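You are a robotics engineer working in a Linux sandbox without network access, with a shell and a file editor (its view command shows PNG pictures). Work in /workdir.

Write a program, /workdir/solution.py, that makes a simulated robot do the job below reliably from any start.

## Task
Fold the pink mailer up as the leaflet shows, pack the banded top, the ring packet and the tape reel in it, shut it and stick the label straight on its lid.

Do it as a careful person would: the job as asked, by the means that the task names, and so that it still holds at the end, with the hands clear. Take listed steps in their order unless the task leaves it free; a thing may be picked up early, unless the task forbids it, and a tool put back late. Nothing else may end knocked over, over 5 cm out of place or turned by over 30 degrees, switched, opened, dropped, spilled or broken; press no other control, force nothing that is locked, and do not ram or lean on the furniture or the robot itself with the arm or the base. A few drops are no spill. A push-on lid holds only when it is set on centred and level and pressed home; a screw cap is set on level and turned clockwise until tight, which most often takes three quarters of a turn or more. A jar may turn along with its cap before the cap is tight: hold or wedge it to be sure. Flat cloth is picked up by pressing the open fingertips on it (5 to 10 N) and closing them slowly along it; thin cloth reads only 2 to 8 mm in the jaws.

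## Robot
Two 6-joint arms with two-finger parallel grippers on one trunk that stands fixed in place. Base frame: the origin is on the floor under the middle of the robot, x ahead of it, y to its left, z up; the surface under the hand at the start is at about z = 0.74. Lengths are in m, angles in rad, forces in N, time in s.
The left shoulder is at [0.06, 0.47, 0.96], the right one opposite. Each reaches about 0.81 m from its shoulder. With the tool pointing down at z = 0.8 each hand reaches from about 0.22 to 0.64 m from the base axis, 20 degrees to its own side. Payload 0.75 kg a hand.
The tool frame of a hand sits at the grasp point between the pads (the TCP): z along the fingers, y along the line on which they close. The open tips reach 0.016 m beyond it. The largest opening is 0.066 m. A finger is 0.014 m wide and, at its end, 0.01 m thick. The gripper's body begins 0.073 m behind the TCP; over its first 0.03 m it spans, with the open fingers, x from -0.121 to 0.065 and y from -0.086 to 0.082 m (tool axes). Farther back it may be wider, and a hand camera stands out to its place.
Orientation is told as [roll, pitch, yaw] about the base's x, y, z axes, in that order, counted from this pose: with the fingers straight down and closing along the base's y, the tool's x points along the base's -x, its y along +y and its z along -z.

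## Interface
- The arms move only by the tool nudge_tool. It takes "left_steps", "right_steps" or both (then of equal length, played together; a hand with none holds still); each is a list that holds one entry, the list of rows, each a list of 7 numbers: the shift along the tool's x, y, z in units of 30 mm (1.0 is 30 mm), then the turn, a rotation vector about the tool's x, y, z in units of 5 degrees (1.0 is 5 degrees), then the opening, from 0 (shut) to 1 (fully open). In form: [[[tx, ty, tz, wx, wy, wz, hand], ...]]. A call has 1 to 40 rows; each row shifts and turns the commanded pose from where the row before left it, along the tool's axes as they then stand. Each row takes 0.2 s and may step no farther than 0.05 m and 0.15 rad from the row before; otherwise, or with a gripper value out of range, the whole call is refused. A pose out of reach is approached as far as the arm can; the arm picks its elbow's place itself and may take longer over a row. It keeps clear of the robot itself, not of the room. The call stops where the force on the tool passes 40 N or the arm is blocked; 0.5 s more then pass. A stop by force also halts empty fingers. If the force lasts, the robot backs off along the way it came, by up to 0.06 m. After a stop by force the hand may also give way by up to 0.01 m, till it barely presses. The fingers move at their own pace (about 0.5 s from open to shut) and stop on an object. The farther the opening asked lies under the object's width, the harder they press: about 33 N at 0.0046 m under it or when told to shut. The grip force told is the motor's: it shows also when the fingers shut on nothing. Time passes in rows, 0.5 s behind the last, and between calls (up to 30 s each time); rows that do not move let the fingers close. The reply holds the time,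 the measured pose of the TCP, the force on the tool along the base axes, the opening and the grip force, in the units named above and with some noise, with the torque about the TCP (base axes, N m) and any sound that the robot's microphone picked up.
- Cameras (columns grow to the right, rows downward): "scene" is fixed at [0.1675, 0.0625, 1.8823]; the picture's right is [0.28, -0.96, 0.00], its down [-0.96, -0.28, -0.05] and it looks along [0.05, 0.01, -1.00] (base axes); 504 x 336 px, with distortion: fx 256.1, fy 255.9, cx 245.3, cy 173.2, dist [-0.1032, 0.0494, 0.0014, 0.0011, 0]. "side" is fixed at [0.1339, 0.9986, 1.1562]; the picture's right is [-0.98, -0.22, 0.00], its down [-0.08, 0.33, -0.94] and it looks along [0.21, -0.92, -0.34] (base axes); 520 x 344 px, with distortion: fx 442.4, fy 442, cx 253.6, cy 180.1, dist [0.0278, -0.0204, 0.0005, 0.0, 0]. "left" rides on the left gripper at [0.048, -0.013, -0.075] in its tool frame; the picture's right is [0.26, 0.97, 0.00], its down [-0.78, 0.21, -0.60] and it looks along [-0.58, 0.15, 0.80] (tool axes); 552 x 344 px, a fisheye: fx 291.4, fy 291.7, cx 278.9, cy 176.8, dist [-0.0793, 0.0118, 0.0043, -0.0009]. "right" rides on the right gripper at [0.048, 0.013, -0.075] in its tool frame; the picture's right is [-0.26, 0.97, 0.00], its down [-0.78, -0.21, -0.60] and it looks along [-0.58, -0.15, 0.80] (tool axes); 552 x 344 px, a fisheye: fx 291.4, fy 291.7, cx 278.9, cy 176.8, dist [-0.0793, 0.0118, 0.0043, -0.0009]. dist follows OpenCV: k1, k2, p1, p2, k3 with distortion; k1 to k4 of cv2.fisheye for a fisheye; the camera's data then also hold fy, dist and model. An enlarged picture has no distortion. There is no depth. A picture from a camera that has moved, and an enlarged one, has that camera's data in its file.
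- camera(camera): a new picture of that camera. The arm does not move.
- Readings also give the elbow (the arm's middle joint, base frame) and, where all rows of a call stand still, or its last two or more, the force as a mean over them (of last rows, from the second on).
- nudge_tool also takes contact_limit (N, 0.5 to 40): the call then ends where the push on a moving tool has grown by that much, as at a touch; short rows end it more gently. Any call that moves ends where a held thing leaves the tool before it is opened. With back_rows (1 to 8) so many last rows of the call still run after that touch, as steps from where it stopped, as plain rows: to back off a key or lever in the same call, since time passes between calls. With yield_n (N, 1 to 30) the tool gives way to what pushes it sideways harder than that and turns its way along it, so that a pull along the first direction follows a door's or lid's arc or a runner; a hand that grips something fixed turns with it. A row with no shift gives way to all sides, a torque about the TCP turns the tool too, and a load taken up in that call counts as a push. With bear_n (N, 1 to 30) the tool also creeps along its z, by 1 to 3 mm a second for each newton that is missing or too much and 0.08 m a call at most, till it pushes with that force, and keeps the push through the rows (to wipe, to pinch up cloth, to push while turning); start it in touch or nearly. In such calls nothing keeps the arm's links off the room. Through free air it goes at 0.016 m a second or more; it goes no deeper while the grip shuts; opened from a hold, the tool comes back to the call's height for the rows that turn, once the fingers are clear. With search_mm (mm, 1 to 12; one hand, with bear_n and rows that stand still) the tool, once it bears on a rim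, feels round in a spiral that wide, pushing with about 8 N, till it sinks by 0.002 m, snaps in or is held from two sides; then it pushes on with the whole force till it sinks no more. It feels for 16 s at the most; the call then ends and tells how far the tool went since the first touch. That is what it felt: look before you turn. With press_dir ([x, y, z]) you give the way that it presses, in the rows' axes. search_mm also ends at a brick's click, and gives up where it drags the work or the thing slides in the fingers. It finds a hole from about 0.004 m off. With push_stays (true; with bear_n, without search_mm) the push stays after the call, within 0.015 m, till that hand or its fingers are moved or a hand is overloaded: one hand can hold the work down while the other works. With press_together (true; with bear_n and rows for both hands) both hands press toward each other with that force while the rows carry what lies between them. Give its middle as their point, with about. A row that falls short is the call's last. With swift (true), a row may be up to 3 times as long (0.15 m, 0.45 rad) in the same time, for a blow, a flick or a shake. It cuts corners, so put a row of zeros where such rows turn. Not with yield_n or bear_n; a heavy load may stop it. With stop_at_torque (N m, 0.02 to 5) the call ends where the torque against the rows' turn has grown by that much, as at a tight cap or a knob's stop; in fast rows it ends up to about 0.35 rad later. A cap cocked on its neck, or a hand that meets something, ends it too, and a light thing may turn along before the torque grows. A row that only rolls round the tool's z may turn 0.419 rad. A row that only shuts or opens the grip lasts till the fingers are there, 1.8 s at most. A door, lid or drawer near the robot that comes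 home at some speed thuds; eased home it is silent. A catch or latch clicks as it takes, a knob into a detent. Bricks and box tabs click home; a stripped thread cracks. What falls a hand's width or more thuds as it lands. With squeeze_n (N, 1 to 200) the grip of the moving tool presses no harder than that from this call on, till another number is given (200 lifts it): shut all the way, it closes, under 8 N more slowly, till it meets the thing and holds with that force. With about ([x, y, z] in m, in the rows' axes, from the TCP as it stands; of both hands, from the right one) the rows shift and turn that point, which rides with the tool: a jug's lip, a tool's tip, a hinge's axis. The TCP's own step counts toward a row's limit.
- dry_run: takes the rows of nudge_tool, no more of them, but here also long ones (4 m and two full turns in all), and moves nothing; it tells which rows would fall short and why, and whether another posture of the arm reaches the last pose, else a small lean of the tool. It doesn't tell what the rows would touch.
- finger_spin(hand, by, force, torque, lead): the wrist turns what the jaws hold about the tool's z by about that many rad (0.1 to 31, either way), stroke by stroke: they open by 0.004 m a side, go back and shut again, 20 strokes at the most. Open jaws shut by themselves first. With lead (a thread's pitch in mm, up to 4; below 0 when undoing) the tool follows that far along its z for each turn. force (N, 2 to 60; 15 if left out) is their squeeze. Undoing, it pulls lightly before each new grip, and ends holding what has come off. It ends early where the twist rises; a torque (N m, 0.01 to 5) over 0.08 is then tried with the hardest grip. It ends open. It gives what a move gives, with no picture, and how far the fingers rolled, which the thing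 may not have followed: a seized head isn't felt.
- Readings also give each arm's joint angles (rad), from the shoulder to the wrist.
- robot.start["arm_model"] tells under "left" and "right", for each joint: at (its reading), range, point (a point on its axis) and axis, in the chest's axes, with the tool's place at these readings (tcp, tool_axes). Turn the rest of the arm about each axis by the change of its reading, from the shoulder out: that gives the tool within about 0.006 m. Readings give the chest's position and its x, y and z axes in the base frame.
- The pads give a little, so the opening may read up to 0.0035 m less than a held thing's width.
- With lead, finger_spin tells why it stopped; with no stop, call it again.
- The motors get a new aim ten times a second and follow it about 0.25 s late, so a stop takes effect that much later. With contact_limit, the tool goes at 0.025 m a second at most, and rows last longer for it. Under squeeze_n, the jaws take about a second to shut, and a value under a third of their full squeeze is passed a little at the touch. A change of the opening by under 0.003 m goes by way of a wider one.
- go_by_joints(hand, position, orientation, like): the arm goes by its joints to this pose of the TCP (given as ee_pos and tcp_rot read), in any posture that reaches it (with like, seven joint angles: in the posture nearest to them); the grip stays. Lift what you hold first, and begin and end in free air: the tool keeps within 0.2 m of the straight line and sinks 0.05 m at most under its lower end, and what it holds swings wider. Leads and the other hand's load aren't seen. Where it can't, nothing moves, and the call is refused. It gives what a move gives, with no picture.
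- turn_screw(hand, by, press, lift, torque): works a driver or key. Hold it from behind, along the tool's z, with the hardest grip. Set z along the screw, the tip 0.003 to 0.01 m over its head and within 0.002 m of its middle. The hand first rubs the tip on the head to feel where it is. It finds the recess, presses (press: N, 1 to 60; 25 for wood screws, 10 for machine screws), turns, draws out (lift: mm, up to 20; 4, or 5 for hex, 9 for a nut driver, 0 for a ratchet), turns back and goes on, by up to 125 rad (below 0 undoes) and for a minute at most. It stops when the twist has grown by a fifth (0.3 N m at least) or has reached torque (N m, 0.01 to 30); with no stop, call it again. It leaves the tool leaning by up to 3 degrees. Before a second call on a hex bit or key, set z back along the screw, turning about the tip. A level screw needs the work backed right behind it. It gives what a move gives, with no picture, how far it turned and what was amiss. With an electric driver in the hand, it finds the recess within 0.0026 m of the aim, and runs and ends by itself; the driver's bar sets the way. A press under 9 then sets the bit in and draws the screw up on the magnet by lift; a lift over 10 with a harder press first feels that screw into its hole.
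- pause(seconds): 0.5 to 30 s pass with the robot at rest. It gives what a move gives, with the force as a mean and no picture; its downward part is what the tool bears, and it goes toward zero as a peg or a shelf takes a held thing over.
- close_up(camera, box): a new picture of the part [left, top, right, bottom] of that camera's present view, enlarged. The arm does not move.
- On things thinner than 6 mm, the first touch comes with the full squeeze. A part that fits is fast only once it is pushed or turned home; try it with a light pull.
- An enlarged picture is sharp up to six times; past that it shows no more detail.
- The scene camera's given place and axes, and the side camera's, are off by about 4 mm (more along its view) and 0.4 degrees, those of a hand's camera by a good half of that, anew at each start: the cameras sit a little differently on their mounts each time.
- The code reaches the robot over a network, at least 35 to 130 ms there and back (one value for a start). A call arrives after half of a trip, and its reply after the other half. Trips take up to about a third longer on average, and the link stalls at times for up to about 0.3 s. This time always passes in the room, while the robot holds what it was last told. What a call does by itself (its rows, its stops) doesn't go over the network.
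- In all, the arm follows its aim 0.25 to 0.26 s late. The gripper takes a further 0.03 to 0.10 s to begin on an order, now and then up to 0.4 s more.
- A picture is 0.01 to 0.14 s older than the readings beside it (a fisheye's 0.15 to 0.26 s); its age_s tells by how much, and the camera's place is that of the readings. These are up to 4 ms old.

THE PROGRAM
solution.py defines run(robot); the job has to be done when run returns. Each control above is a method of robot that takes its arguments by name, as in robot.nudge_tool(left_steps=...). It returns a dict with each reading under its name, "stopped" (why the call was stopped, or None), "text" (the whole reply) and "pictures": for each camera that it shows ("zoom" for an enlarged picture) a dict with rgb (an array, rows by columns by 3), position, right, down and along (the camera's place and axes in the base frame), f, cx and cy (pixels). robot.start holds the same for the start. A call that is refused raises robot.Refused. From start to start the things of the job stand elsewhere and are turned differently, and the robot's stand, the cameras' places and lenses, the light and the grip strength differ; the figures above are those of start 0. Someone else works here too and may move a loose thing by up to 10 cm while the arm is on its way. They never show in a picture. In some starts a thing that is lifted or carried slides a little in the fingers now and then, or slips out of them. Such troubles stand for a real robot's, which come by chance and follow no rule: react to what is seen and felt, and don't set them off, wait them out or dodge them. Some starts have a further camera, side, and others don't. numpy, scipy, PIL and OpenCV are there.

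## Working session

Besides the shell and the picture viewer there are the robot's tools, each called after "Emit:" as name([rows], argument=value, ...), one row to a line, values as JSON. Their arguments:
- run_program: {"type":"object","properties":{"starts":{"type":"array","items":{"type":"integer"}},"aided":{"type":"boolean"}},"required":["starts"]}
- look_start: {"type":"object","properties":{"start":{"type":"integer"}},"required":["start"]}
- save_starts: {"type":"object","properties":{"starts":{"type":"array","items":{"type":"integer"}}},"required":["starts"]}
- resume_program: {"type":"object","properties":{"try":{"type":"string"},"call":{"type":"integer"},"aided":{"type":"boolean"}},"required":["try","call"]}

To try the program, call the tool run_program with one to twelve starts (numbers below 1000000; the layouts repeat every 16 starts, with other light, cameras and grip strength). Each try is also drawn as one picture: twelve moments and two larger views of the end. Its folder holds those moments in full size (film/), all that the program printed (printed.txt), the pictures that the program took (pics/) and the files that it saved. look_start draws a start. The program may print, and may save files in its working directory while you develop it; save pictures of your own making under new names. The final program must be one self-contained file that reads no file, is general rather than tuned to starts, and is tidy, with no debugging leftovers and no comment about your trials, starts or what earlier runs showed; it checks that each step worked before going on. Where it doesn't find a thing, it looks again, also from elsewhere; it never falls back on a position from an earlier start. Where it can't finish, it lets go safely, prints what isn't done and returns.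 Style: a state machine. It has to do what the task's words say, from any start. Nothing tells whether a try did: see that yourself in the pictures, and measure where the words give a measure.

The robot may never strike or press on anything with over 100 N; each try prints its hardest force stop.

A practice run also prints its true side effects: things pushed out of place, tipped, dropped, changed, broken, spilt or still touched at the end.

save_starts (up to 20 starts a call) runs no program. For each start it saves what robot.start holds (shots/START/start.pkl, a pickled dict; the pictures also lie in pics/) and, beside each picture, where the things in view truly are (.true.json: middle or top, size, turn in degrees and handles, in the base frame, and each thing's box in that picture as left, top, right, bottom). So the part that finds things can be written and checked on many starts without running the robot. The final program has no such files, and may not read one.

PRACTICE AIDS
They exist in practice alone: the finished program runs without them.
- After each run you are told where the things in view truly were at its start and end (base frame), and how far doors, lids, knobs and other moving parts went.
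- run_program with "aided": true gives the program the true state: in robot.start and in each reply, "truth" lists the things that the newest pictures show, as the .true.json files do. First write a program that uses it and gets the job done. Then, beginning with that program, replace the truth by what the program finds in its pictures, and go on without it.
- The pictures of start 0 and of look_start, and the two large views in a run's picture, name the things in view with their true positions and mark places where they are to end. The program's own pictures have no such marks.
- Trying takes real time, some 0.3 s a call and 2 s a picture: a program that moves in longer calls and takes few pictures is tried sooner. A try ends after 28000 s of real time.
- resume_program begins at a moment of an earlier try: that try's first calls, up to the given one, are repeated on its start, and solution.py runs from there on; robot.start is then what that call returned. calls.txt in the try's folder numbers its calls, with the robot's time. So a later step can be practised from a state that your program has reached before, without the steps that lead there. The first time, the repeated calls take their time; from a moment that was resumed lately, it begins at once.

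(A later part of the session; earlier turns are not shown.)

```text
truly, parts that move: pink mailer front wall turns from 90 (shut) to 0 (open) degrees: -0 at the start, -0 to 140.1 on the way, 90.8 at the end; pink mailer right outer wall turns from 90 (shut) to 0 (open) degrees: -0 at the start, -0.5 to 90.4 on the way, 89.7 at the end; pink mailer right front ear turns from 90 (shut) to 0 (open) degrees: -0 at the start, -7.1 to 157.5 on the way, 90 at the end; pink mailer back wall turns from 90 (shut) to 0 (open) degrees: -0 at the start, -0.6 to 91.1 on the way, 91 at the end; pink mailer right back ear turns from 90 (shut) to 0 (open) degrees: 0 at the start, -14.4 to 145.7 on the way, 89.4 at the end; pink mailer right wall top turns from 90 (shut) to 0 (open) degrees: 0 at the start, -2.9 to 94.2 on the way, 94.2 at the end; pink mailer left front ear turns from 90 (shut) to 0 (open) degrees: -0 at the start, -7.1 to 158.3 on the way, 89.4 at the end; pink mailer left outer wall turns from 90 (shut) to 0 (open) degrees: -0 at the start, -1.1 to 90.5 on the way, 89.6 at the end
Stopped: the mailer does not look as it should. Not done: shut the lid; stick the label on.

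start 87: the program ran to its end; ended at 1113 s after 573 calls; force stops 0; side effects: order box lid is still touched; order box flap is still touched; picture: runs/109_start87/film.png
truly, at the start (base frame, m): pink mailer middle [0.33, -0.059, 0.741], turned -112.0 degrees; banded top middle [0.418, 0.318, 0.757], turned -94.0 degrees; pink mailer inside top [0.333, -0.061, 0.743], turned -112.0 degrees; ring packet middle [0.347, 0.348, 0.757], turned -106.0 degrees; tape reel middle [0.271, 0.314, 0.757], turned -98.0 degrees; label middle [0.274, -0.375, 0.815], turned -90.0 degrees; pink mailer front wall middle [0.25, -0.028, 0.741], turned to -0.0 degrees (shut 90.0, open 0.0); small green board middle [0.349, 0.328, 0.744], turned -98.0 degrees; pink mailer right front ear middle [0.214, -0.123, 0.741], turned to -0.0 degrees (shut 90.0, open 0.0); pink mailer right outer wall middle [0.285, -0.171, 0.741], turned to -0.0 degrees (shut 90.0, open 0.0); pink mailer right wall top middle [0.271, -0.208, 0.741], turned to 0.0 degrees (shut 90.0, open 0.0); pink mailer back wall middle [0.409, -0.091, 0.741], turned to -0.0 degrees (shut 90.0, open 0.0); pink mailer right back ear middle [0.37, -0.185, 0.741], turned to 0.0 degrees (shut 90.0, open 0.0); pink mailer left front ear middle [0.289, 0.066, 0.741], turned to -0.0 degrees (shut 90.0, open 0.0); pink mailer left inner wall middle [0.403, 0.126, 0.741], turned to 0.0 degrees (shut 90.0, open 0.0); pink mailer right inner wall middle [0.256, -0.244, 0.741], turned to 0.0 degrees (shut 90.0, open 0.0)
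truly, at the end (base frame, m): pink mailer middle [0.23, 0.413, 0.933], turned 0.0 degrees; banded top middle [0.232, 0.418, 0.943], turned -179.0 degrees; pink mailer inside top [0.231, 0.417, 0.935], turned 0.0 degrees; ring packet middle [0.24, 0.416, 0.958], turned -92.0 degrees; tape reel middle [0.246, 0.414, 0.973], turned -26.0 degrees; label middle [0.274, -0.375, 0.815], turned -90.0 degrees; pink mailer right lid wing middle [0.334, 0.427, 1.031], turned to 89.0 degrees (shut 90.0, open 0.0); pink mailer lid middle [0.265, 0.454, 1.052], turned to -6.3 degrees (shut 90.0, open 0.0); pink mailer tuck flap middle [0.275, 0.422, 1.089], turned to 105.3 degrees (shut 90.0, open 0.0); pink mailer right wall top middle [0.327, 0.406, 0.98], turned to 89.0 degrees (shut 90.0, open 0.0); pink mailer back wall middle [0.241, 0.458, 0.972], turned to 91.0 degrees (shut 90.0, open 0.0); pink mailer right inner wall middle [0.314, 0.41, 0.947], turned to 90.5 degrees (shut 90.0, open 0.0); pink mailer right back ear middle [0.317, 0.437, 0.946], turned to 89.4 degrees (shut 90.0, open 0.0); pink mailer right outer wall middle [0.321, 0.41, 0.945], turned to 89.6 degrees (shut 90.0, open 0.0); pink mailer left lid wing middle [0.196, 0.427, 1.071], turned to 91.2 degrees (shut 90.0, open 0.0); pink mailer right front ear middle [0.316, 0.383, 0.941], turned to 89.4 degrees (shut 90.0, open 0.0)
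truly, parts that move: pink mailer front wall turns from 90 (shut) to 0 (open) degrees: -0 at the start, -0 to 141.5 on the way, 90.8 at the end; pink mailer right front ear turns from 90 (shut) to 0 (open) degrees: -0 at the start, -10.2 to 156.5 on the way, 89.4 at the end; pink mailer right outer wall turns from 90 (shut) to 0 (open) degrees: -0 at the start, -0.4 to 90.3 on the way, 89.6 at the end; pink mailer right wall top turns from 90 (shut) to 0 (open) degrees: 0 at the start, -2.9 to 95.4 on the way, 89 at the end; pink mailer back wall turns from 90 (shut) to 0 (open) degrees: -0 at the start, -1.3 to 92.8 on the way, 91 at the end; pink mailer right back ear turns from 90 (shut) to 0 (open) degrees: 0 at the start, -16.1 to 146.3 on the way, 89.4 at the end; pink mailer left front ear turns from 90 (shut) to 0 (open) degrees: -0 at the start, -10.2 to 159.2 on the way, 89.6 at the end; pink mailer left inner wall turns from 90 (shut) to 0 (open) degrees: 0 at the start, 0 to 110.4 on the way, 85 at the end
Stopped: the mailer does not look as it should. Not done: shut the lid; stick the label on.

start 88: the program ran to its end; ended at 392 s after 219 calls; force stops 0; side effects: none; picture: runs/109_start88/film.png
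truly, at the start (base frame, m): pink mailer middle [0.299, 0.013, 0.741], turned -63.0 degrees; banded top middle [0.469, 0.356, 0.757], turned -84.0 degrees; pink mailer inside top [0.302, 0.015, 0.743], turned -63.0 degrees; ring packet middle [0.396, 0.529, 0.748], turned 124.0 degrees; tape reel middle [0.325, 0.325, 0.757], turned -88.0 degrees; label middle [0.326, -0.347, 0.815], turned -88.0 degrees; small green board middle [0.399, 0.354, 0.744], turned -88.0 degrees; pink mailer front wall middle [0.223, -0.026, 0.741], turned to -0.0 degrees (shut 90.0, open 0.0); pink mailer right front ear middle [0.27, -0.116, 0.741], turned to -0.0 degrees (shut 90.0, open 0.0); pink mailer right outer wall middle [0.354, -0.094, 0.741], turned to -0.0 degrees (shut 90.0, open 0.0); pink mailer back wall middle [0.375, 0.052, 0.741], turned to -0.0 degrees (shut 90.0, open 0.0); pink mailer right wall top middle [0.372, -0.129, 0.741], turned to 0.0 degrees (shut 90.0, open 0.0); pink mailer right back ear middle [0.42, -0.039, 0.741], turned to 0.0 degrees (shut 90.0, open 0.0); pink mailer left front ear middle [0.178, 0.065, 0.741], turned to -0.0 degrees (shut 90.0, open 0.0); pink mailer left outer wall middle [0.244, 0.12, 0.741], turned to -0.0 degrees (shut 90.0, open 0.0); pink mailer right inner wall middle [0.39, -0.164, 0.741], turned to 0.0 degrees (shut 90.0, open 0.0)
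truly, at the end (base frame, m): pink mailer middle [0.324, 0.012, 0.742], turned -93.0 degrees; banded top middle [0.469, 0.356, 0.757], turned -84.0 degrees; pink mailer inside top [0.328, 0.012, 0.743], turned -93.0 degrees; ring packet middle [0.396, 0.529, 0.748], turned 124.0 degrees; tape reel middle [0.325, 0.325, 0.757], turned -88.0 degrees; label middle [0.326, -0.347, 0.815], turned -88.0 degrees; label feeder middle [0.367, -0.346, 0.777], turned -88.0 degrees; small green board middle [0.399, 0.354, 0.744], turned -88.0 degrees; pink mailer left inner wall middle [0.335, 0.208, 0.756], turned to 22.2 degrees (shut 90.0, open 0.0); pink mailer right inner wall middle [0.313, -0.186, 0.742], turned to 0.2 degrees (shut 90.0, open 0.0); pink mailer left wall top middle [0.333, 0.172, 0.742], turned to 0.6 degrees (shut 90.0, open 0.0); skirt on a hanger middle [0.548, -0.725, 1.092], turned -178.0 degrees; pink mailer right wall top middle [0.315, -0.147, 0.742], turned to 0.3 degrees (shut 90.0, open 0.0); pink mailer left outer wall middle [0.331, 0.132, 0.742], turned to 0.2 degrees (shut 90.0, open 0.0); pink mailer left front ear middle [0.246, 0.118, 0.743], turned to 1.3 degrees (shut 90.0, open 0.0); pink mailer right outer wall middle [0.317, -0.108, 0.742], turned to 0.2 degrees (shut 90.0, open 0.0)
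truly, parts that move: pink mailer front wall turns from 90 (shut) to 0 (open) degrees: -0 at the start, -0 to 7.5 on the way, 1.4 at the end; pink mailer right front ear turns from 90 (shut) to 0 (open) degrees: -0 at the start, -0 to 1.1 on the way, 0.9 at the end; pink mailer right outer wall turns from 90 (shut) to 0 (open) degrees: -0 at the start, -0.7 to 0.7 on the way, 0.2 at the end; pink mailer back wall turns from 90 (shut) to 0 (open) degrees: -0 at the start, -0.8 to 4.4 on the way, -0.2 at the end; pink mailer right wall top turns from 90 (shut) to 0 (open) degrees: 0 at the start, -0.7 to 0.4 on the way, 0.3 at the end; pink mailer right back ear turns from 90 (shut) to 0 (open) degrees: 0 at the start, 0 to 0.2 on the way, 0.1 at the end; pink mailer left front ear turns from 90 (shut) to 0 (open) degrees: -0 at the start, -0 to 2.9 on the way, 1.3 at the end; pink mailer left outer wall turns from 90 (shut) to 0 (open) degrees: -0 at the start, -0 to 12.4 on the way, 0.2 at the end
Stopped: an arm cannot go on. Not done: fold the mailer up; pack the banded top; pack the ring packet; pack the tape reel; shut the lid; stick the label on.

start 89: the program ran to its end; ended at 900 s after 473 calls; force stops 0; side effects: order box lid is still touched; order box flap is still touched; picture: runs/109_start89/film.png
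truly, at the start (base frame, m): pink mailer middle [0.355, 0.087, 0.741], turned -82.0 degrees; banded top middle [0.426, 0.525, 0.754], turned 14.0 degrees; pink mailer inside top [0.359, 0.087, 0.743], turned -82.0 degrees; ring packet middle [0.505, 0.423, 0.757], turned -113.0 degrees; tape reel middle [0.426, 0.398, 0.757], turned -105.0 degrees; label middle [0.375, -0.325, 0.815], turned -90.0 degrees; pink mailer right front ear middle [0.285, -0.025, 0.741], turned to -0.0 degrees (shut 90.0, open 0.0); pink mailer front wall middle [0.27, 0.075, 0.741], turned to -0.0 degrees (shut 90.0, open 0.0); pink mailer right outer wall middle [0.371, -0.032, 0.741], turned to -0.0 degrees (shut 90.0, open 0.0); pink mailer right wall top middle [0.377, -0.072, 0.741], turned to 0.0 degrees (shut 90.0, open 0.0); pink mailer right inner wall middle [0.382, -0.11, 0.741], turned to 0.0 degrees (shut 90.0, open 0.0); pink mailer right back ear middle [0.452, -0.002, 0.741], turned to 0.0 degrees (shut 90.0, open 0.0); pink mailer left front ear middle [0.257, 0.176, 0.741], turned to -0.0 degrees (shut 90.0, open 0.0); pink mailer back wall middle [0.439, 0.098, 0.741], turned to -0.0 degrees (shut 90.0, open 0.0); pink mailer left outer wall middle [0.338, 0.206, 0.741], turned to -0.0 degrees (shut 90.0, open 0.0); pink mailer left back ear middle [0.424, 0.199, 0.741], turned to 0.0 degrees (shut 90.0, open 0.0)
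truly, at the end (base frame, m): pink mailer middle [0.225, 0.407, 0.934], turned 0.0 degrees; banded top middle [0.227, 0.413, 0.944], turned -1.0 degrees; pink mailer inside top [0.225, 0.411, 0.936], turned 0.0 degrees; ring packet middle [0.235, 0.414, 0.959], turned -92.0 degrees; tape reel middle [0.238, 0.411, 0.975], turned -64.0 degrees; label middle [0.375, -0.325, 0.815], turned -90.0 degrees; pink mailer right lid wing middle [0.328, 0.422, 1.032], turned to 90.2 degrees (shut 90.0, open 0.0); pink mailer lid middle [0.26, 0.449, 1.053], turned to -5.9 degrees (shut 90.0, open 0.0); pink mailer tuck flap middle [0.27, 0.417, 1.09], turned to 105.3 degrees (shut 90.0, open 0.0); pink mailer right wall top middle [0.322, 0.401, 0.981], turned to 94.5 degrees (shut 90.0, open 0.0); pink mailer back wall middle [0.236, 0.452, 0.973], turned to 91.0 degrees (shut 90.0, open 0.0); pink mailer right inner wall middle [0.308, 0.404, 0.948], turned to 84.9 degrees (shut 90.0, open 0.0); pink mailer right back ear middle [0.312, 0.43, 0.947], turned to 89.4 degrees (shut 90.0, open 0.0); pink mailer right outer wall middle [0.315, 0.404, 0.946], turned to 89.7 degrees (shut 90.0, open 0.0); pink mailer left lid wing middle [0.191, 0.422, 1.072], turned to 92.6 degrees (shut 90.0, open 0.0); pink mailer right front ear middle [0.311, 0.377, 0.943], turned to 89.4 degrees (shut 90.0, open 0.0)
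truly, parts that move: pink mailer right front ear turns from 90 (shut) to 0 (open) degrees: -0 at the start, -7.3 to 159.5 on the way, 89.4 at the end; pink mailer front wall turns from 90 (shut) to 0 (open) degrees: -0 at the start, -0 to 140.2 on the way, 90.8 at the end; pink mailer right outer wall turns from 90 (shut) to 0 (open) degrees: -0 at the start, -0.7 to 90.1 on the way, 89.7 at the end; pink mailer right wall top turns from 90 (shut) to 0 (open) degrees: 0 at the start, 0 to 94.8 on the way, 94.5 at the end; pink mailer right inner wall turns from 90 (shut) to 0 (open) degrees: 0 at the start, -0.1 to 110.8 on the way, 84.9 at the end; pink mailer right back ear turns from 90 (shut) to 0 (open) degrees: 0 at the start, -13.8 to 151.1 on the way, 89.4 at the end; pink mailer left front ear turns from 90 (shut) to 0 (open) degrees: -0 at the start, -7.3 to 160.5 on the way, 89.5 at the end; pink mailer back wall turns from 90 (shut) to 0 (open) degrees: -0 at the start, -0.6 to 92.8 on the way, 91 at the end
Stopped: the mailer does not look as it should. Not done: shut the lid; stick the label on.

start 90: the program ran to its end; ended at 912 s after 481 calls; force stops 0; side effects: order box lid is still touched; order box flap is still touched; picture: runs/109_start90/film.png
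truly, at the start (base frame, m): pink mailer middle [0.326, 0.057, 0.741], turned -69.0 degrees; banded top middle [0.422, 0.396, 0.757], turned -81.0 degrees; pink mailer inside top [0.33, 0.059, 0.743], turned -69.0 degrees; ring packet middle [0.268, 0.511, 0.748], turned -83.0 degrees; tape reel middle [0.279, 0.359, 0.757], turned -85.0 degrees; label middle [0.274, -0.325, 0.815], turned -90.0 degrees; small green board middle [0.352, 0.39, 0.744], turned -85.0 degrees; pink mailer right front ear middle [0.284, -0.068, 0.741], turned to -0.0 degrees (shut 90.0, open 0.0); pink mailer front wall middle [0.247, 0.027, 0.741], turned to -0.0 degrees (shut 90.0, open 0.0); pink mailer right outer wall middle [0.369, -0.055, 0.741], turned to -0.0 degrees (shut 90.0, open 0.0); pink mailer right wall top middle [0.383, -0.092, 0.741], turned to 0.0 degrees (shut 90.0, open 0.0); pink mailer right back ear middle [0.441, -0.007, 0.741], turned to 0.0 degrees (shut 90.0, open 0.0); pink mailer back wall middle [0.406, 0.088, 0.741], turned to -0.0 degrees (shut 90.0, open 0.0); pink mailer right inner wall middle [0.397, -0.128, 0.741], turned to 0.0 degrees (shut 90.0, open 0.0); pink mailer left front ear middle [0.211, 0.122, 0.741], turned to -0.0 degrees (shut 90.0, open 0.0); pink mailer left outer wall middle [0.283, 0.169, 0.741], turned to -0.0 degrees (shut 90.0, open 0.0)
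truly, at the end (base frame, m): pink mailer middle [0.251, 0.406, 0.926], turned 3.0 degrees; banded top middle [0.252, 0.412, 0.937], turned 3.0 degrees; pink mailer inside top [0.251, 0.41, 0.928], turned 3.0 degrees; ring packet middle [0.258, 0.411, 0.952], turned -87.0 degrees; tape reel middle [0.259, 0.408, 0.968], turned -23.0 degrees; label middle [0.274, -0.325, 0.815], turned -90.0 degrees; pink mailer right lid wing middle [0.341, 0.425, 1.036], turned to 90.7 degrees (shut 90.0, open 0.0); pink mailer lid middle [0.27, 0.449, 1.049], turned to -6.0 degrees (shut 90.0, open 0.0); pink mailer tuck flap middle [0.277, 0.417, 1.086], turned to 107.0 degrees (shut 90.0, open 0.0); pink mailer right wall top middle [0.342, 0.404, 0.985], turned to 94.1 degrees (shut 90.0, open 0.0); pink mailer back wall middle [0.256, 0.452, 0.966], turned to 91.0 degrees (shut 90.0, open 0.0); pink mailer left lid wing middle [0.2, 0.419, 1.059], turned to 91.4 degrees (shut 90.0, open 0.0); pink mailer right inner wall middle [0.333, 0.407, 0.95], turned to 85.3 degrees (shut 90.0, open 0.0); pink mailer right outer wall middle [0.34, 0.407, 0.949], turned to 89.7 degrees (shut 90.0, open 0.0); pink mailer right front ear middle [0.337, 0.38, 0.945], turned to 89.6 degrees (shut 90.0, open 0.0); pink mailer front wall middle [0.259, 0.355, 0.958], turned to 89.6 degrees (shut 90.0, open 0.0)
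truly, parts that move: pink mailer right front ear turns from 90 (shut) to 0 (open) degrees: -0 at the start, -6.8 to 159.4 on the way, 89.6 at the end; pink mailer front wall turns from 90 (shut) to 0 (open) degrees: -0 at the start, -0 to 139.9 on the way, 89.6 at the end; pink mailer right outer wall turns from 90 (shut) to 0 (open) degrees: -0 at the start, -1.5 to 90.4 on the way, 89.7 at the end; pink mailer right wall top turns from 90 (shut) to 0 (open) degrees: 0 at the start, -0.9 to 94.3 on the way, 94.1 at the end; pink mailer right back ear turns from 90 (shut) to 0 (open) degrees: 0 at the start, -14.5 to 151.8 on the way, 89.4 at the end; pink mailer back wall turns from 90 (shut) to 0 (open) degrees: -0 at the start, -0.6 to 92.8 on the way, 91 at the end; pink mailer right inner wall turns from 90 (shut) to 0 (open) degrees: 0 at the start, 0 to 110.6 on the way, 85.3 at the end; pink mailer left front ear turns from 90 (shut) to 0 (open) degrees: -0 at the start, -6.8 to 158.2 on the way, 89.4 at the end
Stopped: the mailer does not look as it should. Not done: shut the lid; stick the label on.

start 91: the program ran to its end; ended at 385 s after 210 calls; force stops 0; side effects: none; picture: runs/109_start91/film.png
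truly, at the start (base frame, m): pink mailer middle [0.348, -0.078, 0.741], turned -119.0 degrees; banded top middle [0.537, 0.413, 0.754], turned -3.0 degrees; pink mailer inside top [0.352, -0.08, 0.743], turned -119.0 degrees; ring packet middle [0.422, 0.336, 0.757], turned -95.0 degrees; tape reel middle [0.354, 0.288, 0.757], turned -87.0 degrees; label middle [0.325, -0.364, 0.815], turned -91.0 degrees; pink mailer front wall middle [0.274, -0.037, 0.741], turned to -0.0 degrees (shut 90.0, open 0.0); pink mailer left outer wall middle [0.406, 0.027, 0.741], turned to -0.0 degrees (shut 90.0, open 0.0); pink mailer back wall middle [0.423, -0.12, 0.741], turned to -0.0 degrees (shut 90.0, open 0.0); pink mailer left front ear middle [0.324, 0.051, 0.741], turned to -0.0 degrees (shut 90.0, open 0.0); pink mailer left back ear middle [0.471, -0.03, 0.741], turned to 0.0 degrees (shut 90.0, open 0.0); pink mailer left wall top middle [0.426, 0.062, 0.741], turned to 0.0 degrees (shut 90.0, open 0.0); pink mailer right front ear middle [0.225, -0.126, 0.741], turned to -0.0 degrees (shut 90.0, open 0.0); pink mailer right outer wall middle [0.29, -0.183, 0.741], turned to -0.0 degrees (shut 90.0, open 0.0); pink mailer right back ear middle [0.372, -0.208, 0.741], turned to 0.0 degrees (shut 90.0, open 0.0); pink mailer left inner wall middle [0.445, 0.096, 0.741], turned to 0.0 degrees (shut 90.0, open 0.0)
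truly, at the end (base frame, m): pink mailer middle [0.32, -0.025, 0.742], turned -93.0 degrees; banded top middle [0.537, 0.413, 0.754], turned -3.0 degrees; pink mailer inside top [0.324, -0.025, 0.743], turned -93.0 degrees; ring packet middle [0.422, 0.336, 0.757], turned -95.0 degrees; tape reel middle [0.354, 0.288, 0.757], turned -87.0 degrees; label middle [0.325, -0.364, 0.815], turned -91.0 degrees; label feeder middle [0.365, -0.365, 0.777], turned -91.0 degrees; small green board middle [0.428, 0.316, 0.744], turned -87.0 degrees; pink mailer right inner wall middle [0.311, -0.224, 0.742], turned to -0.6 degrees (shut 90.0, open 0.0); pink mailer left inner wall middle [0.329, 0.17, 0.758], turned to 18.2 degrees (shut 90.0, open 0.0); pink mailer right wall top middle [0.313, -0.185, 0.742], turned to -0.6 degrees (shut 90.0, open 0.0); pink mailer right outer wall middle [0.315, -0.145, 0.742], turned to 0.6 degrees (shut 90.0, open 0.0); pink mailer left wall top middle [0.327, 0.134, 0.744], turned to 3.4 degrees (shut 90.0, open 0.0); pink mailer right front ear middle [0.232, -0.123, 0.742], turned to 0.9 degrees (shut 90.0, open 0.0); pink mailer right back ear middle [0.399, -0.13, 0.742], turned to 0.3 degrees (shut 90.0, open 0.0); skirt on a hanger middle [0.548, -0.775, 1.092], turned -178.0 degrees
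truly, parts that move: pink mailer front wall turns from 90 (shut) to 0 (open) degrees: -0 at the start, -0 to 7.9 on the way, 1.5 at the end; pink mailer left outer wall turns from 90 (shut) to 0 (open) degrees: -0 at the start, -0 to 12.7 on the way, 1.5 at the end; pink mailer back wall turns from 90 (shut) to 0 (open) degrees: -0 at the start, -0.9 to 4.2 on the way, -0.2 at the end; pink mailer left front ear turns from 90 (shut) to 0 (open) degrees: -0 at the start, -0 to 2.8 on the way, 2 at the end; pink mailer left back ear turns from 90 (shut) to 0 (open) degrees: 0 at the start, 0 to 0.6 on the way, 0.6 at the end; pink mailer left wall top turns from 90 (shut) to 0 (open) degrees: 0 at the start, 0 to 15 on the way, 3.4 at the end; pink mailer right front ear turns from 90 (shut) to 0 (open) degrees: -0 at the start, -0 to 1.2 on the way, 0.9 at the end; pink mailer right outer wall turns from 90 (shut) to 0 (open) degrees: -0 at the start, -0.6 to 0.7 on the way, 0.6 at the end
Stopped: an arm cannot go on. Not done: fold the mailer up; pack the banded top; pack the ring packet; pack the tape reel; shut the lid; stick the label on.

start 92: the program ran to its end; ended at 975 s after 488 calls; force stops 0; side effects: order box lid is still touched; order box flap is still touched; picture: runs/109_start92/film.png
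truly, at the start (base frame, m): pink mailer middle [0.313, -0.024, 0.741], turned -114.0 degrees; banded top middle [0.413, 0.353, 0.757], turned -89.0 degrees; pink mailer inside top [0.317, -0.026, 0.743], turned -114.0 degrees; ring packet middle [0.278, 0.512, 0.748], turned 108.0 degrees; tape reel middle [0.267, 0.335, 0.757], turned -93.0 degrees; label middle [0.274, -0.325, 0.815], turned -90.0 degrees; pink mailer back wall middle [0.392, -0.06, 0.741], turned to -0.0 degrees (shut 90.0, open 0.0); small green board middle [0.343, 0.356, 0.744], turned -93.0 degrees; pink mailer right back ear middle [0.348, -0.151, 0.741], turned to 0.0 degrees (shut 90.0, open 0.0); pink mailer left back ear middle [0.432, 0.034, 0.741], turned to 0.0 degrees (shut 90.0, open 0.0); pink mailer right outer wall middle [0.264, -0.134, 0.741], turned to -0.0 degrees (shut 90.0, open 0.0); pink mailer lid middle [0.468, -0.094, 0.741], turned to -0.0 degrees (shut 90.0, open 0.0); pink mailer front wall middle [0.236, 0.011, 0.741], turned to -0.0 degrees (shut 90.0, open 0.0); pink mailer left outer wall middle [0.363, 0.085, 0.741], turned to -0.0 degrees (shut 90.0, open 0.0); pink mailer right lid wing middle [0.426, -0.183, 0.741], turned to 0.0 degrees (shut 90.0, open 0.0); pink mailer right wall top middle [0.248, -0.17, 0.741], turned to 0.0 degrees (shut 90.0, open 0.0)
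truly, at the end (base frame, m): pink mailer middle [0.23, 0.409, 0.932], turned 0.0 degrees; banded top middle [0.236, 0.416, 0.942], turned 1.0 degrees; pink mailer inside top [0.23, 0.413, 0.934], turned 0.0 degrees; ring packet middle [0.24, 0.412, 0.957], turned 88.0 degrees; tape reel middle [0.243, 0.411, 0.973], turned -19.0 degrees; label middle [0.274, -0.325, 0.815], turned -90.0 degrees; pink mailer right lid wing middle [0.334, 0.425, 1.029], turned to 91.6 degrees (shut 90.0, open 0.0); pink mailer lid middle [0.266, 0.451, 1.051], turned to -6.5 degrees (shut 90.0, open 0.0); pink mailer tuck flap middle [0.277, 0.419, 1.088], turned to 105.3 degrees (shut 90.0, open 0.0); pink mailer right wall top middle [0.328, 0.403, 0.979], turned to 81.7 degrees (shut 90.0, open 0.0); pink mailer back wall middle [0.241, 0.454, 0.972], turned to 91.0 degrees (shut 90.0, open 0.0); pink mailer right inner wall middle [0.314, 0.406, 0.947], turned to 97.7 degrees (shut 90.0, open 0.0); pink mailer right back ear middle [0.317, 0.433, 0.944], turned to 89.4 degrees (shut 90.0, open 0.0); pink mailer right outer wall middle [0.32, 0.407, 0.943], turned to 89.7 degrees (shut 90.0, open 0.0); pink mailer left lid wing middle [0.198, 0.424, 1.071], turned to 93.3 degrees (shut 90.0, open 0.0); pink mailer right front ear middle [0.316, 0.38, 0.94], turned to 89.4 degrees (shut 90.0, open 0.0)
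truly, parts that move: pink mailer back wall turns from 90 (shut) to 0 (open) degrees: -0 at the start, -0.7 to 92.8 on the way, 91 at the end; pink mailer right back ear turns from 90 (shut) to 0 (open) degrees: 0 at the start, -13.8 to 145.1 on the way, 89.4 at the end; pink mailer left back ear turns from 90 (shut) to 0 (open) degrees: 0 at the start, -13.8 to 148 on the way, 89.4 at the end; pink mailer right outer wall turns from 90 (shut) to 0 (open) degrees: -0 at the start, -1.5 to 90.3 on the way, 89.7 at the end; pink mailer lid turns from 90 (shut) to 0 (open) degrees: -0 at the start, -15 to 29.7 on the way, -6.5 at the end; pink mailer front wall turns from 90 (shut) to 0 (open) degrees: -0 at the start, -0 to 140 on the way, 90.7 at the end; pink mailer left outer wall turns from 90 (shut) to 0 (open) degrees: -0 at the start, -1 to 90.5 on the way, 89.7 at the end; pink mailer right lid wing turns from 90 (shut) to 0 (open) degrees: 0 at the start, -8.1 to 160.3 on the way, 91.6 at the end
Stopped: the mailer does not look as it should. Not done: shut the lid; stick the label on.

start 93: the program ran to its end; ended at 1363 s after 672 calls; force stops 1, the hardest at 40 N; side effects: none; picture: runs/109_start93/film.png
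truly, at the start (base frame, m): pink mailer middle [0.296, -0.115, 0.741], turned -110.0 degrees; banded top middle [0.424, 0.33, 0.757], turned -87.0 degrees; pink mailer inside top [0.3, -0.117, 0.743], turned -110.0 degrees; ring packet middle [0.349, 0.351, 0.757], turned -99.0 degrees; tape reel middle [0.279, 0.306, 0.757], turned -91.0 degrees; label middle [0.274, -0.425, 0.815], turned -90.0 degrees; pink mailer back wall middle [0.377, -0.144, 0.741], turned to -0.0 degrees (shut 90.0, open 0.0); pink mailer left back ear middle [0.41, -0.048, 0.741], turned to 0.0 degrees (shut 90.0, open 0.0); pink mailer left outer wall middle [0.337, -0.002, 0.741], turned to -0.0 degrees (shut 90.0, open 0.0); pink mailer front wall middle [0.216, -0.087, 0.741], turned to -0.0 degrees (shut 90.0, open 0.0); pink mailer right back ear middle [0.341, -0.239, 0.741], turned to 0.0 degrees (shut 90.0, open 0.0); pink mailer left inner wall middle [0.363, 0.072, 0.741], turned to 0.0 degrees (shut 90.0, open 0.0); pink mailer lid middle [0.456, -0.172, 0.741], turned to -0.0 degrees (shut 90.0, open 0.0); pink mailer right outer wall middle [0.256, -0.228, 0.741], turned to -0.0 degrees (shut 90.0, open 0.0); pink mailer left front ear middle [0.251, 0.008, 0.741], turned to -0.0 degrees (shut 90.0, open 0.0); pink mailer left wall top middle [0.35, 0.035, 0.741], turned to 0.0 degrees (shut 90.0, open 0.0)
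truly, at the end (base frame, m): pink mailer middle [0.333, 0.024, 0.741], turned -105.0 degrees; banded top middle [0.338, 0.025, 0.751], turned -104.0 degrees; ring packet middle [0.337, 0.022, 0.768], turned 166.0 degrees; tape reel middle [0.337, 0.022, 0.784], turned -121.0 degrees; label middle [0.341, -0.001, 0.816], turned -105.0 degrees; label feeder middle [0.315, -0.425, 0.777], turned -90.0 degrees; small green board middle [0.354, 0.331, 0.744], turned -91.0 degrees; pink mailer left wall top middle [0.354, 0.102, 0.814], turned to 90.5 degrees (shut 90.0, open 0.0); pink mailer left front ear middle [0.324, 0.11, 0.779], turned to 89.4 degrees (shut 90.0, open 0.0); pink mailer left outer wall middle [0.355, 0.105, 0.778], turned to 89.5 degrees (shut 90.0, open 0.0); pink mailer left inner wall middle [0.353, 0.098, 0.779], turned to 88.9 degrees (shut 90.0, open 0.0); pink mailer left lid wing middle [0.363, 0.088, 0.788], turned to 96.2 degrees (shut 90.0, open 0.0); pink mailer left back ear middle [0.385, 0.093, 0.779], turned to 89.4 degrees (shut 90.0, open 0.0); pink mailer right wall top middle [0.313, -0.053, 0.815], turned to 83.4 degrees (shut 90.0, open 0.0); pink mailer right back ear middle [0.344, -0.062, 0.779], turned to 89.4 degrees (shut 90.0, open 0.0)
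truly, parts that move: pink mailer back wall turns from 90 (shut) to 0 (open) degrees: -0 at the start, -0.7 to 140 on the way, 82.6 at the end; pink mailer left back ear turns from 90 (shut) to 0 (open) degrees: 0 at the start, -7.7 to 147.9 on the way, 89.4 at the end; pink mailer left outer wall turns from 90 (shut) to 0 (open) degrees: -0 at the start, -0.1 to 90.5 on the way, 89.5 at the end; pink mailer front wall turns from 90 (shut) to 0 (open) degrees: -0 at the start, -0 to 140 on the way, 83 at the end; pink mailer right back ear turns from 90 (shut) to 0 (open) degrees: 0 at the start, -7.7 to 147.5 on the way, 89.4 at the end; pink mailer left inner wall turns from 90 (shut) to 0 (open) degrees: 0 at the start, 0 to 111.2 on the way, 88.9 at the end; pink mailer lid turns from 90 (shut) to 0 (open) degrees: -0 at the start, -1 to 99.9 on the way, 97 at the end; pink mailer right outer wall turns from 90 (shut) to 0 (open) degrees: -0 at the start, -1.9 to 90.4 on the way, 89.6 at the end

start 94: the program ran to its end; ended at 939 s after 486 calls; force stops 1, the hardest at 40 N; side effects: order box lid is still touched; order box flap is still touched; picture: runs/109_start94/film.png
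truly, at the start (base frame, m): pink mailer middle [0.318, 0.046, 0.741], turned -69.0 degrees; banded top middle [0.425, 0.42, 0.757], turned -86.0 degrees; pink mailer inside top [0.322, 0.048, 0.743], turned -69.0 degrees; ring packet middle [0.468, 0.588, 0.748], turned 168.0 degrees; tape reel middle [0.261, 0.298, 0.75], turned -71.0 degrees; label middle [0.324, -0.275, 0.815], turned -90.0 degrees; pink mailer front wall middle [0.239, 0.016, 0.741], turned to -0.0 degrees (shut 90.0, open 0.0); small green board middle [0.355, 0.42, 0.744], turned -90.0 degrees; pink mailer right front ear middle [0.275, -0.078, 0.741], turned to -0.0 degrees (shut 90.0, open 0.0); pink mailer left front ear middle [0.204, 0.112, 0.741], turned to -0.0 degrees (shut 90.0, open 0.0); pink mailer right outer wall middle [0.36, -0.066, 0.741], turned to -0.0 degrees (shut 90.0, open 0.0); pink mailer back wall middle [0.399, 0.076, 0.741], turned to -0.0 degrees (shut 90.0, open 0.0); pink mailer left outer wall middle [0.276, 0.159, 0.742], turned to 0.0 degrees (shut 90.0, open 0.0); pink mailer right back ear middle [0.433, -0.019, 0.741], turned to 0.0 degrees (shut 90.0, open 0.0); pink mailer right wall top middle [0.374, -0.104, 0.741], turned to 0.0 degrees (shut 90.0, open 0.0); pink mailer left back ear middle [0.361, 0.171, 0.741], turned to 0.0 degrees (shut 90.0, open 0.0)
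truly, at the end (base frame, m): pink mailer middle [0.235, 0.409, 0.935], turned -1.0 degrees; banded top middle [0.232, 0.415, 0.946], turned -1.0 degrees; pink mailer inside top [0.235, 0.413, 0.936], turned -1.0 degrees; ring packet middle [0.242, 0.412, 0.96], turned 88.0 degrees; tape reel middle [0.246, 0.409, 0.976], turned -158.0 degrees; label middle [0.324, -0.275, 0.815], turned -90.0 degrees; pink mailer right lid wing middle [0.338, 0.423, 1.032], turned to 91.6 degrees (shut 90.0, open 0.0); pink mailer lid middle [0.271, 0.45, 1.054], turned to -6.0 degrees (shut 90.0, open 0.0); pink mailer tuck flap middle [0.281, 0.419, 1.091], turned to 105.3 degrees (shut 90.0, open 0.0); pink mailer right wall top middle [0.332, 0.402, 0.981], turned to 94.6 degrees (shut 90.0, open 0.0); pink mailer back wall middle [0.247, 0.454, 0.974], turned to 91.0 degrees (shut 90.0, open 0.0); pink mailer right inner wall middle [0.318, 0.405, 0.948], turned to 84.8 degrees (shut 90.0, open 0.0); pink mailer right back ear middle [0.322, 0.432, 0.947], turned to 89.4 degrees (shut 90.0, open 0.0); pink mailer right outer wall middle [0.325, 0.405, 0.946], turned to 89.7 degrees (shut 90.0, open 0.0); pink mailer left lid wing middle [0.201, 0.424, 1.073], turned to 90.1 degrees (shut 90.0, open 0.0); pink mailer right front ear middle [0.32, 0.378, 0.943], turned to 89.5 degrees (shut 90.0, open 0.0)
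truly, parts that move: pink mailer front wall turns from 90 (shut) to 0 (open) degrees: -0 at the start, -0 to 139.9 on the way, 90.3 at the end; pink mailer right front ear turns from 90 (shut) to 0 (open) degrees: -0 at the start, -6.7 to 158.3 on the way, 89.5 at the end; pink mailer left front ear turns from 90 (shut) to 0 (open) degrees: -0 at the start, -6.7 to 158.8 on the way, 89.4 at the end; pink mailer right outer wall turns from 90 (shut) to 0 (open) degrees: -0 at the start, -1.7 to 90.3 on the way, 89.7 at the end; pink mailer back wall turns from 90 (shut) to 0 (open) degrees: -0 at the start, -0.6 to 92.8 on the way, 91 at the end; pink mailer left outer wall turns from 90 (shut) to 0 (open) degrees: 0 at the start, -0.7 to 90.5 on the way, 89.6 at the end; pink mailer right back ear turns from 90 (shut) to 0 (open) degrees: 0 at the start, -14 to 150.9 on the way, 89.4 at the end; pink mailer right wall top turns from 90 (shut) to 0 (open) degrees: 0 at the start, -3 to 94.7 on the way, 94.6 at the end
Stopped: the mailer does not look as it should. Not done: shut the lid; stick the label on.

start 95: the program ran to its end; ended at 1083 s after 530 calls; force stops 0; side effects: order box lid is still touched; order box flap is still touched; picture: runs/109_start95/film.png
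truly, at the start (base frame, m): pink mailer middle [0.36, 0.106, 0.741], turned -61.0 degrees; banded top middle [0.475, 0.413, 0.757], turned -85.0 degrees; pink mailer inside top [0.364, 0.108, 0.743], turned -61.0 degrees; ring packet middle [0.473, 0.567, 0.748], turned -56.0 degrees; tape reel middle [0.33, 0.386, 0.757], turned -89.0 degrees; label middle [0.375, -0.275, 0.815], turned -90.0 degrees; pink mailer front wall middle [0.286, 0.064, 0.741], turned to 0.0 degrees (shut 90.0, open 0.0); pink mailer right front ear middle [0.336, -0.024, 0.741], turned to -0.0 degrees (shut 90.0, open 0.0); pink mailer left front ear middle [0.237, 0.154, 0.741], turned to -0.0 degrees (shut 90.0, open 0.0); small green board middle [0.405, 0.412, 0.744], turned -89.0 degrees; pink mailer right outer wall middle [0.418, 0.001, 0.741], turned to -0.0 degrees (shut 90.0, open 0.0); pink mailer right wall top middle [0.438, -0.034, 0.741], turned to 0.0 degrees (shut 90.0, open 0.0); pink mailer left outer wall middle [0.302, 0.211, 0.741], turned to -0.0 degrees (shut 90.0, open 0.0); pink mailer back wall middle [0.435, 0.147, 0.741], turned to -0.0 degrees (shut 90.0, open 0.0); pink mailer left lid wing middle [0.459, 0.274, 0.741], turned to 0.0 degrees (shut 90.0, open 0.0); pink mailer left back ear middle [0.384, 0.235, 0.741], turned to 0.0 degrees (shut 90.0, open 0.0)
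truly, at the end (base frame, m): pink mailer middle [0.241, 0.408, 0.931], turned 0.0 degrees; banded top middle [0.247, 0.412, 0.94], turned 1.0 degrees; pink mailer inside top [0.241, 0.412, 0.933], turned 0.0 degrees; ring packet middle [0.249, 0.409, 0.956], turned -90.0 degrees; tape reel middle [0.251, 0.426, 0.974], turned -46.0 degrees; label middle [0.375, -0.275, 0.815], turned -90.0 degrees; pink mailer right lid wing middle [0.34, 0.422, 1.033], turned to 90.4 degrees (shut 90.0, open 0.0); pink mailer lid middle [0.271, 0.449, 1.052], turned to -6.1 degrees (shut 90.0, open 0.0); pink mailer tuck flap middle [0.28, 0.417, 1.089], turned to 105.3 degrees (shut 90.0, open 0.0); pink mailer right wall top middle [0.336, 0.401, 0.982], turned to 93.8 degrees (shut 90.0, open 0.0); pink mailer back wall middle [0.251, 0.453, 0.971], turned to 91.0 degrees (shut 90.0, open 0.0); pink mailer right inner wall middle [0.324, 0.404, 0.948], turned to 85.6 degrees (shut 90.0, open 0.0); pink mailer right back ear middle [0.328, 0.431, 0.947], turned to 89.4 degrees (shut 90.0, open 0.0); pink mailer left lid wing middle [0.202, 0.422, 1.068], turned to 92.1 degrees (shut 90.0, open 0.0); pink mailer right outer wall middle [0.331, 0.405, 0.946], turned to 89.6 degrees (shut 90.0, open 0.0); pink mailer right front ear middle [0.327, 0.377, 0.943], turned to 89.4 degrees (shut 90.0, open 0.0)
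truly, parts that move: pink mailer front wall turns from 90 (shut) to 0 (open) degrees: 0 at the start, 0 to 138.9 on the way, 89.6 at the end; pink mailer right front ear turns from 90 (shut) to 0 (open) degrees: -0 at the start, -5.6 to 160.7 on the way, 89.4 at the end; pink mailer left front ear turns from 90 (shut) to 0 (open) degrees: -0 at the start, -5.6 to 157.5 on the way, 89.4 at the end; pink mailer right outer wall turns from 90 (shut) to 0 (open) degrees: -0 at the start, -1.8 to 90.3 on the way, 89.6 at the end; pink mailer right wall top turns from 90 (shut) to 0 (open) degrees: 0 at the start, -2.6 to 94.8 on the way, 93.8 at the end; pink mailer left outer wall turns from 90 (shut) to 0 (open) degrees: -0 at the start, -0.1 to 90.5 on the way, 89.6 at the end; pink mailer back wall turns from 90 (shut) to 0 (open) degrees: -0 at the start, -0.6 to 141.6 on the way, 91 at the end; pink mailer left lid wing turns from 90 (shut) to 0 (open) degrees: 0 at the start, -15.5 to 163.2 on the way, 92.1 at the end
Stopped: the mailer does not look as it should. Not done: shut the lid; stick the label on.
```

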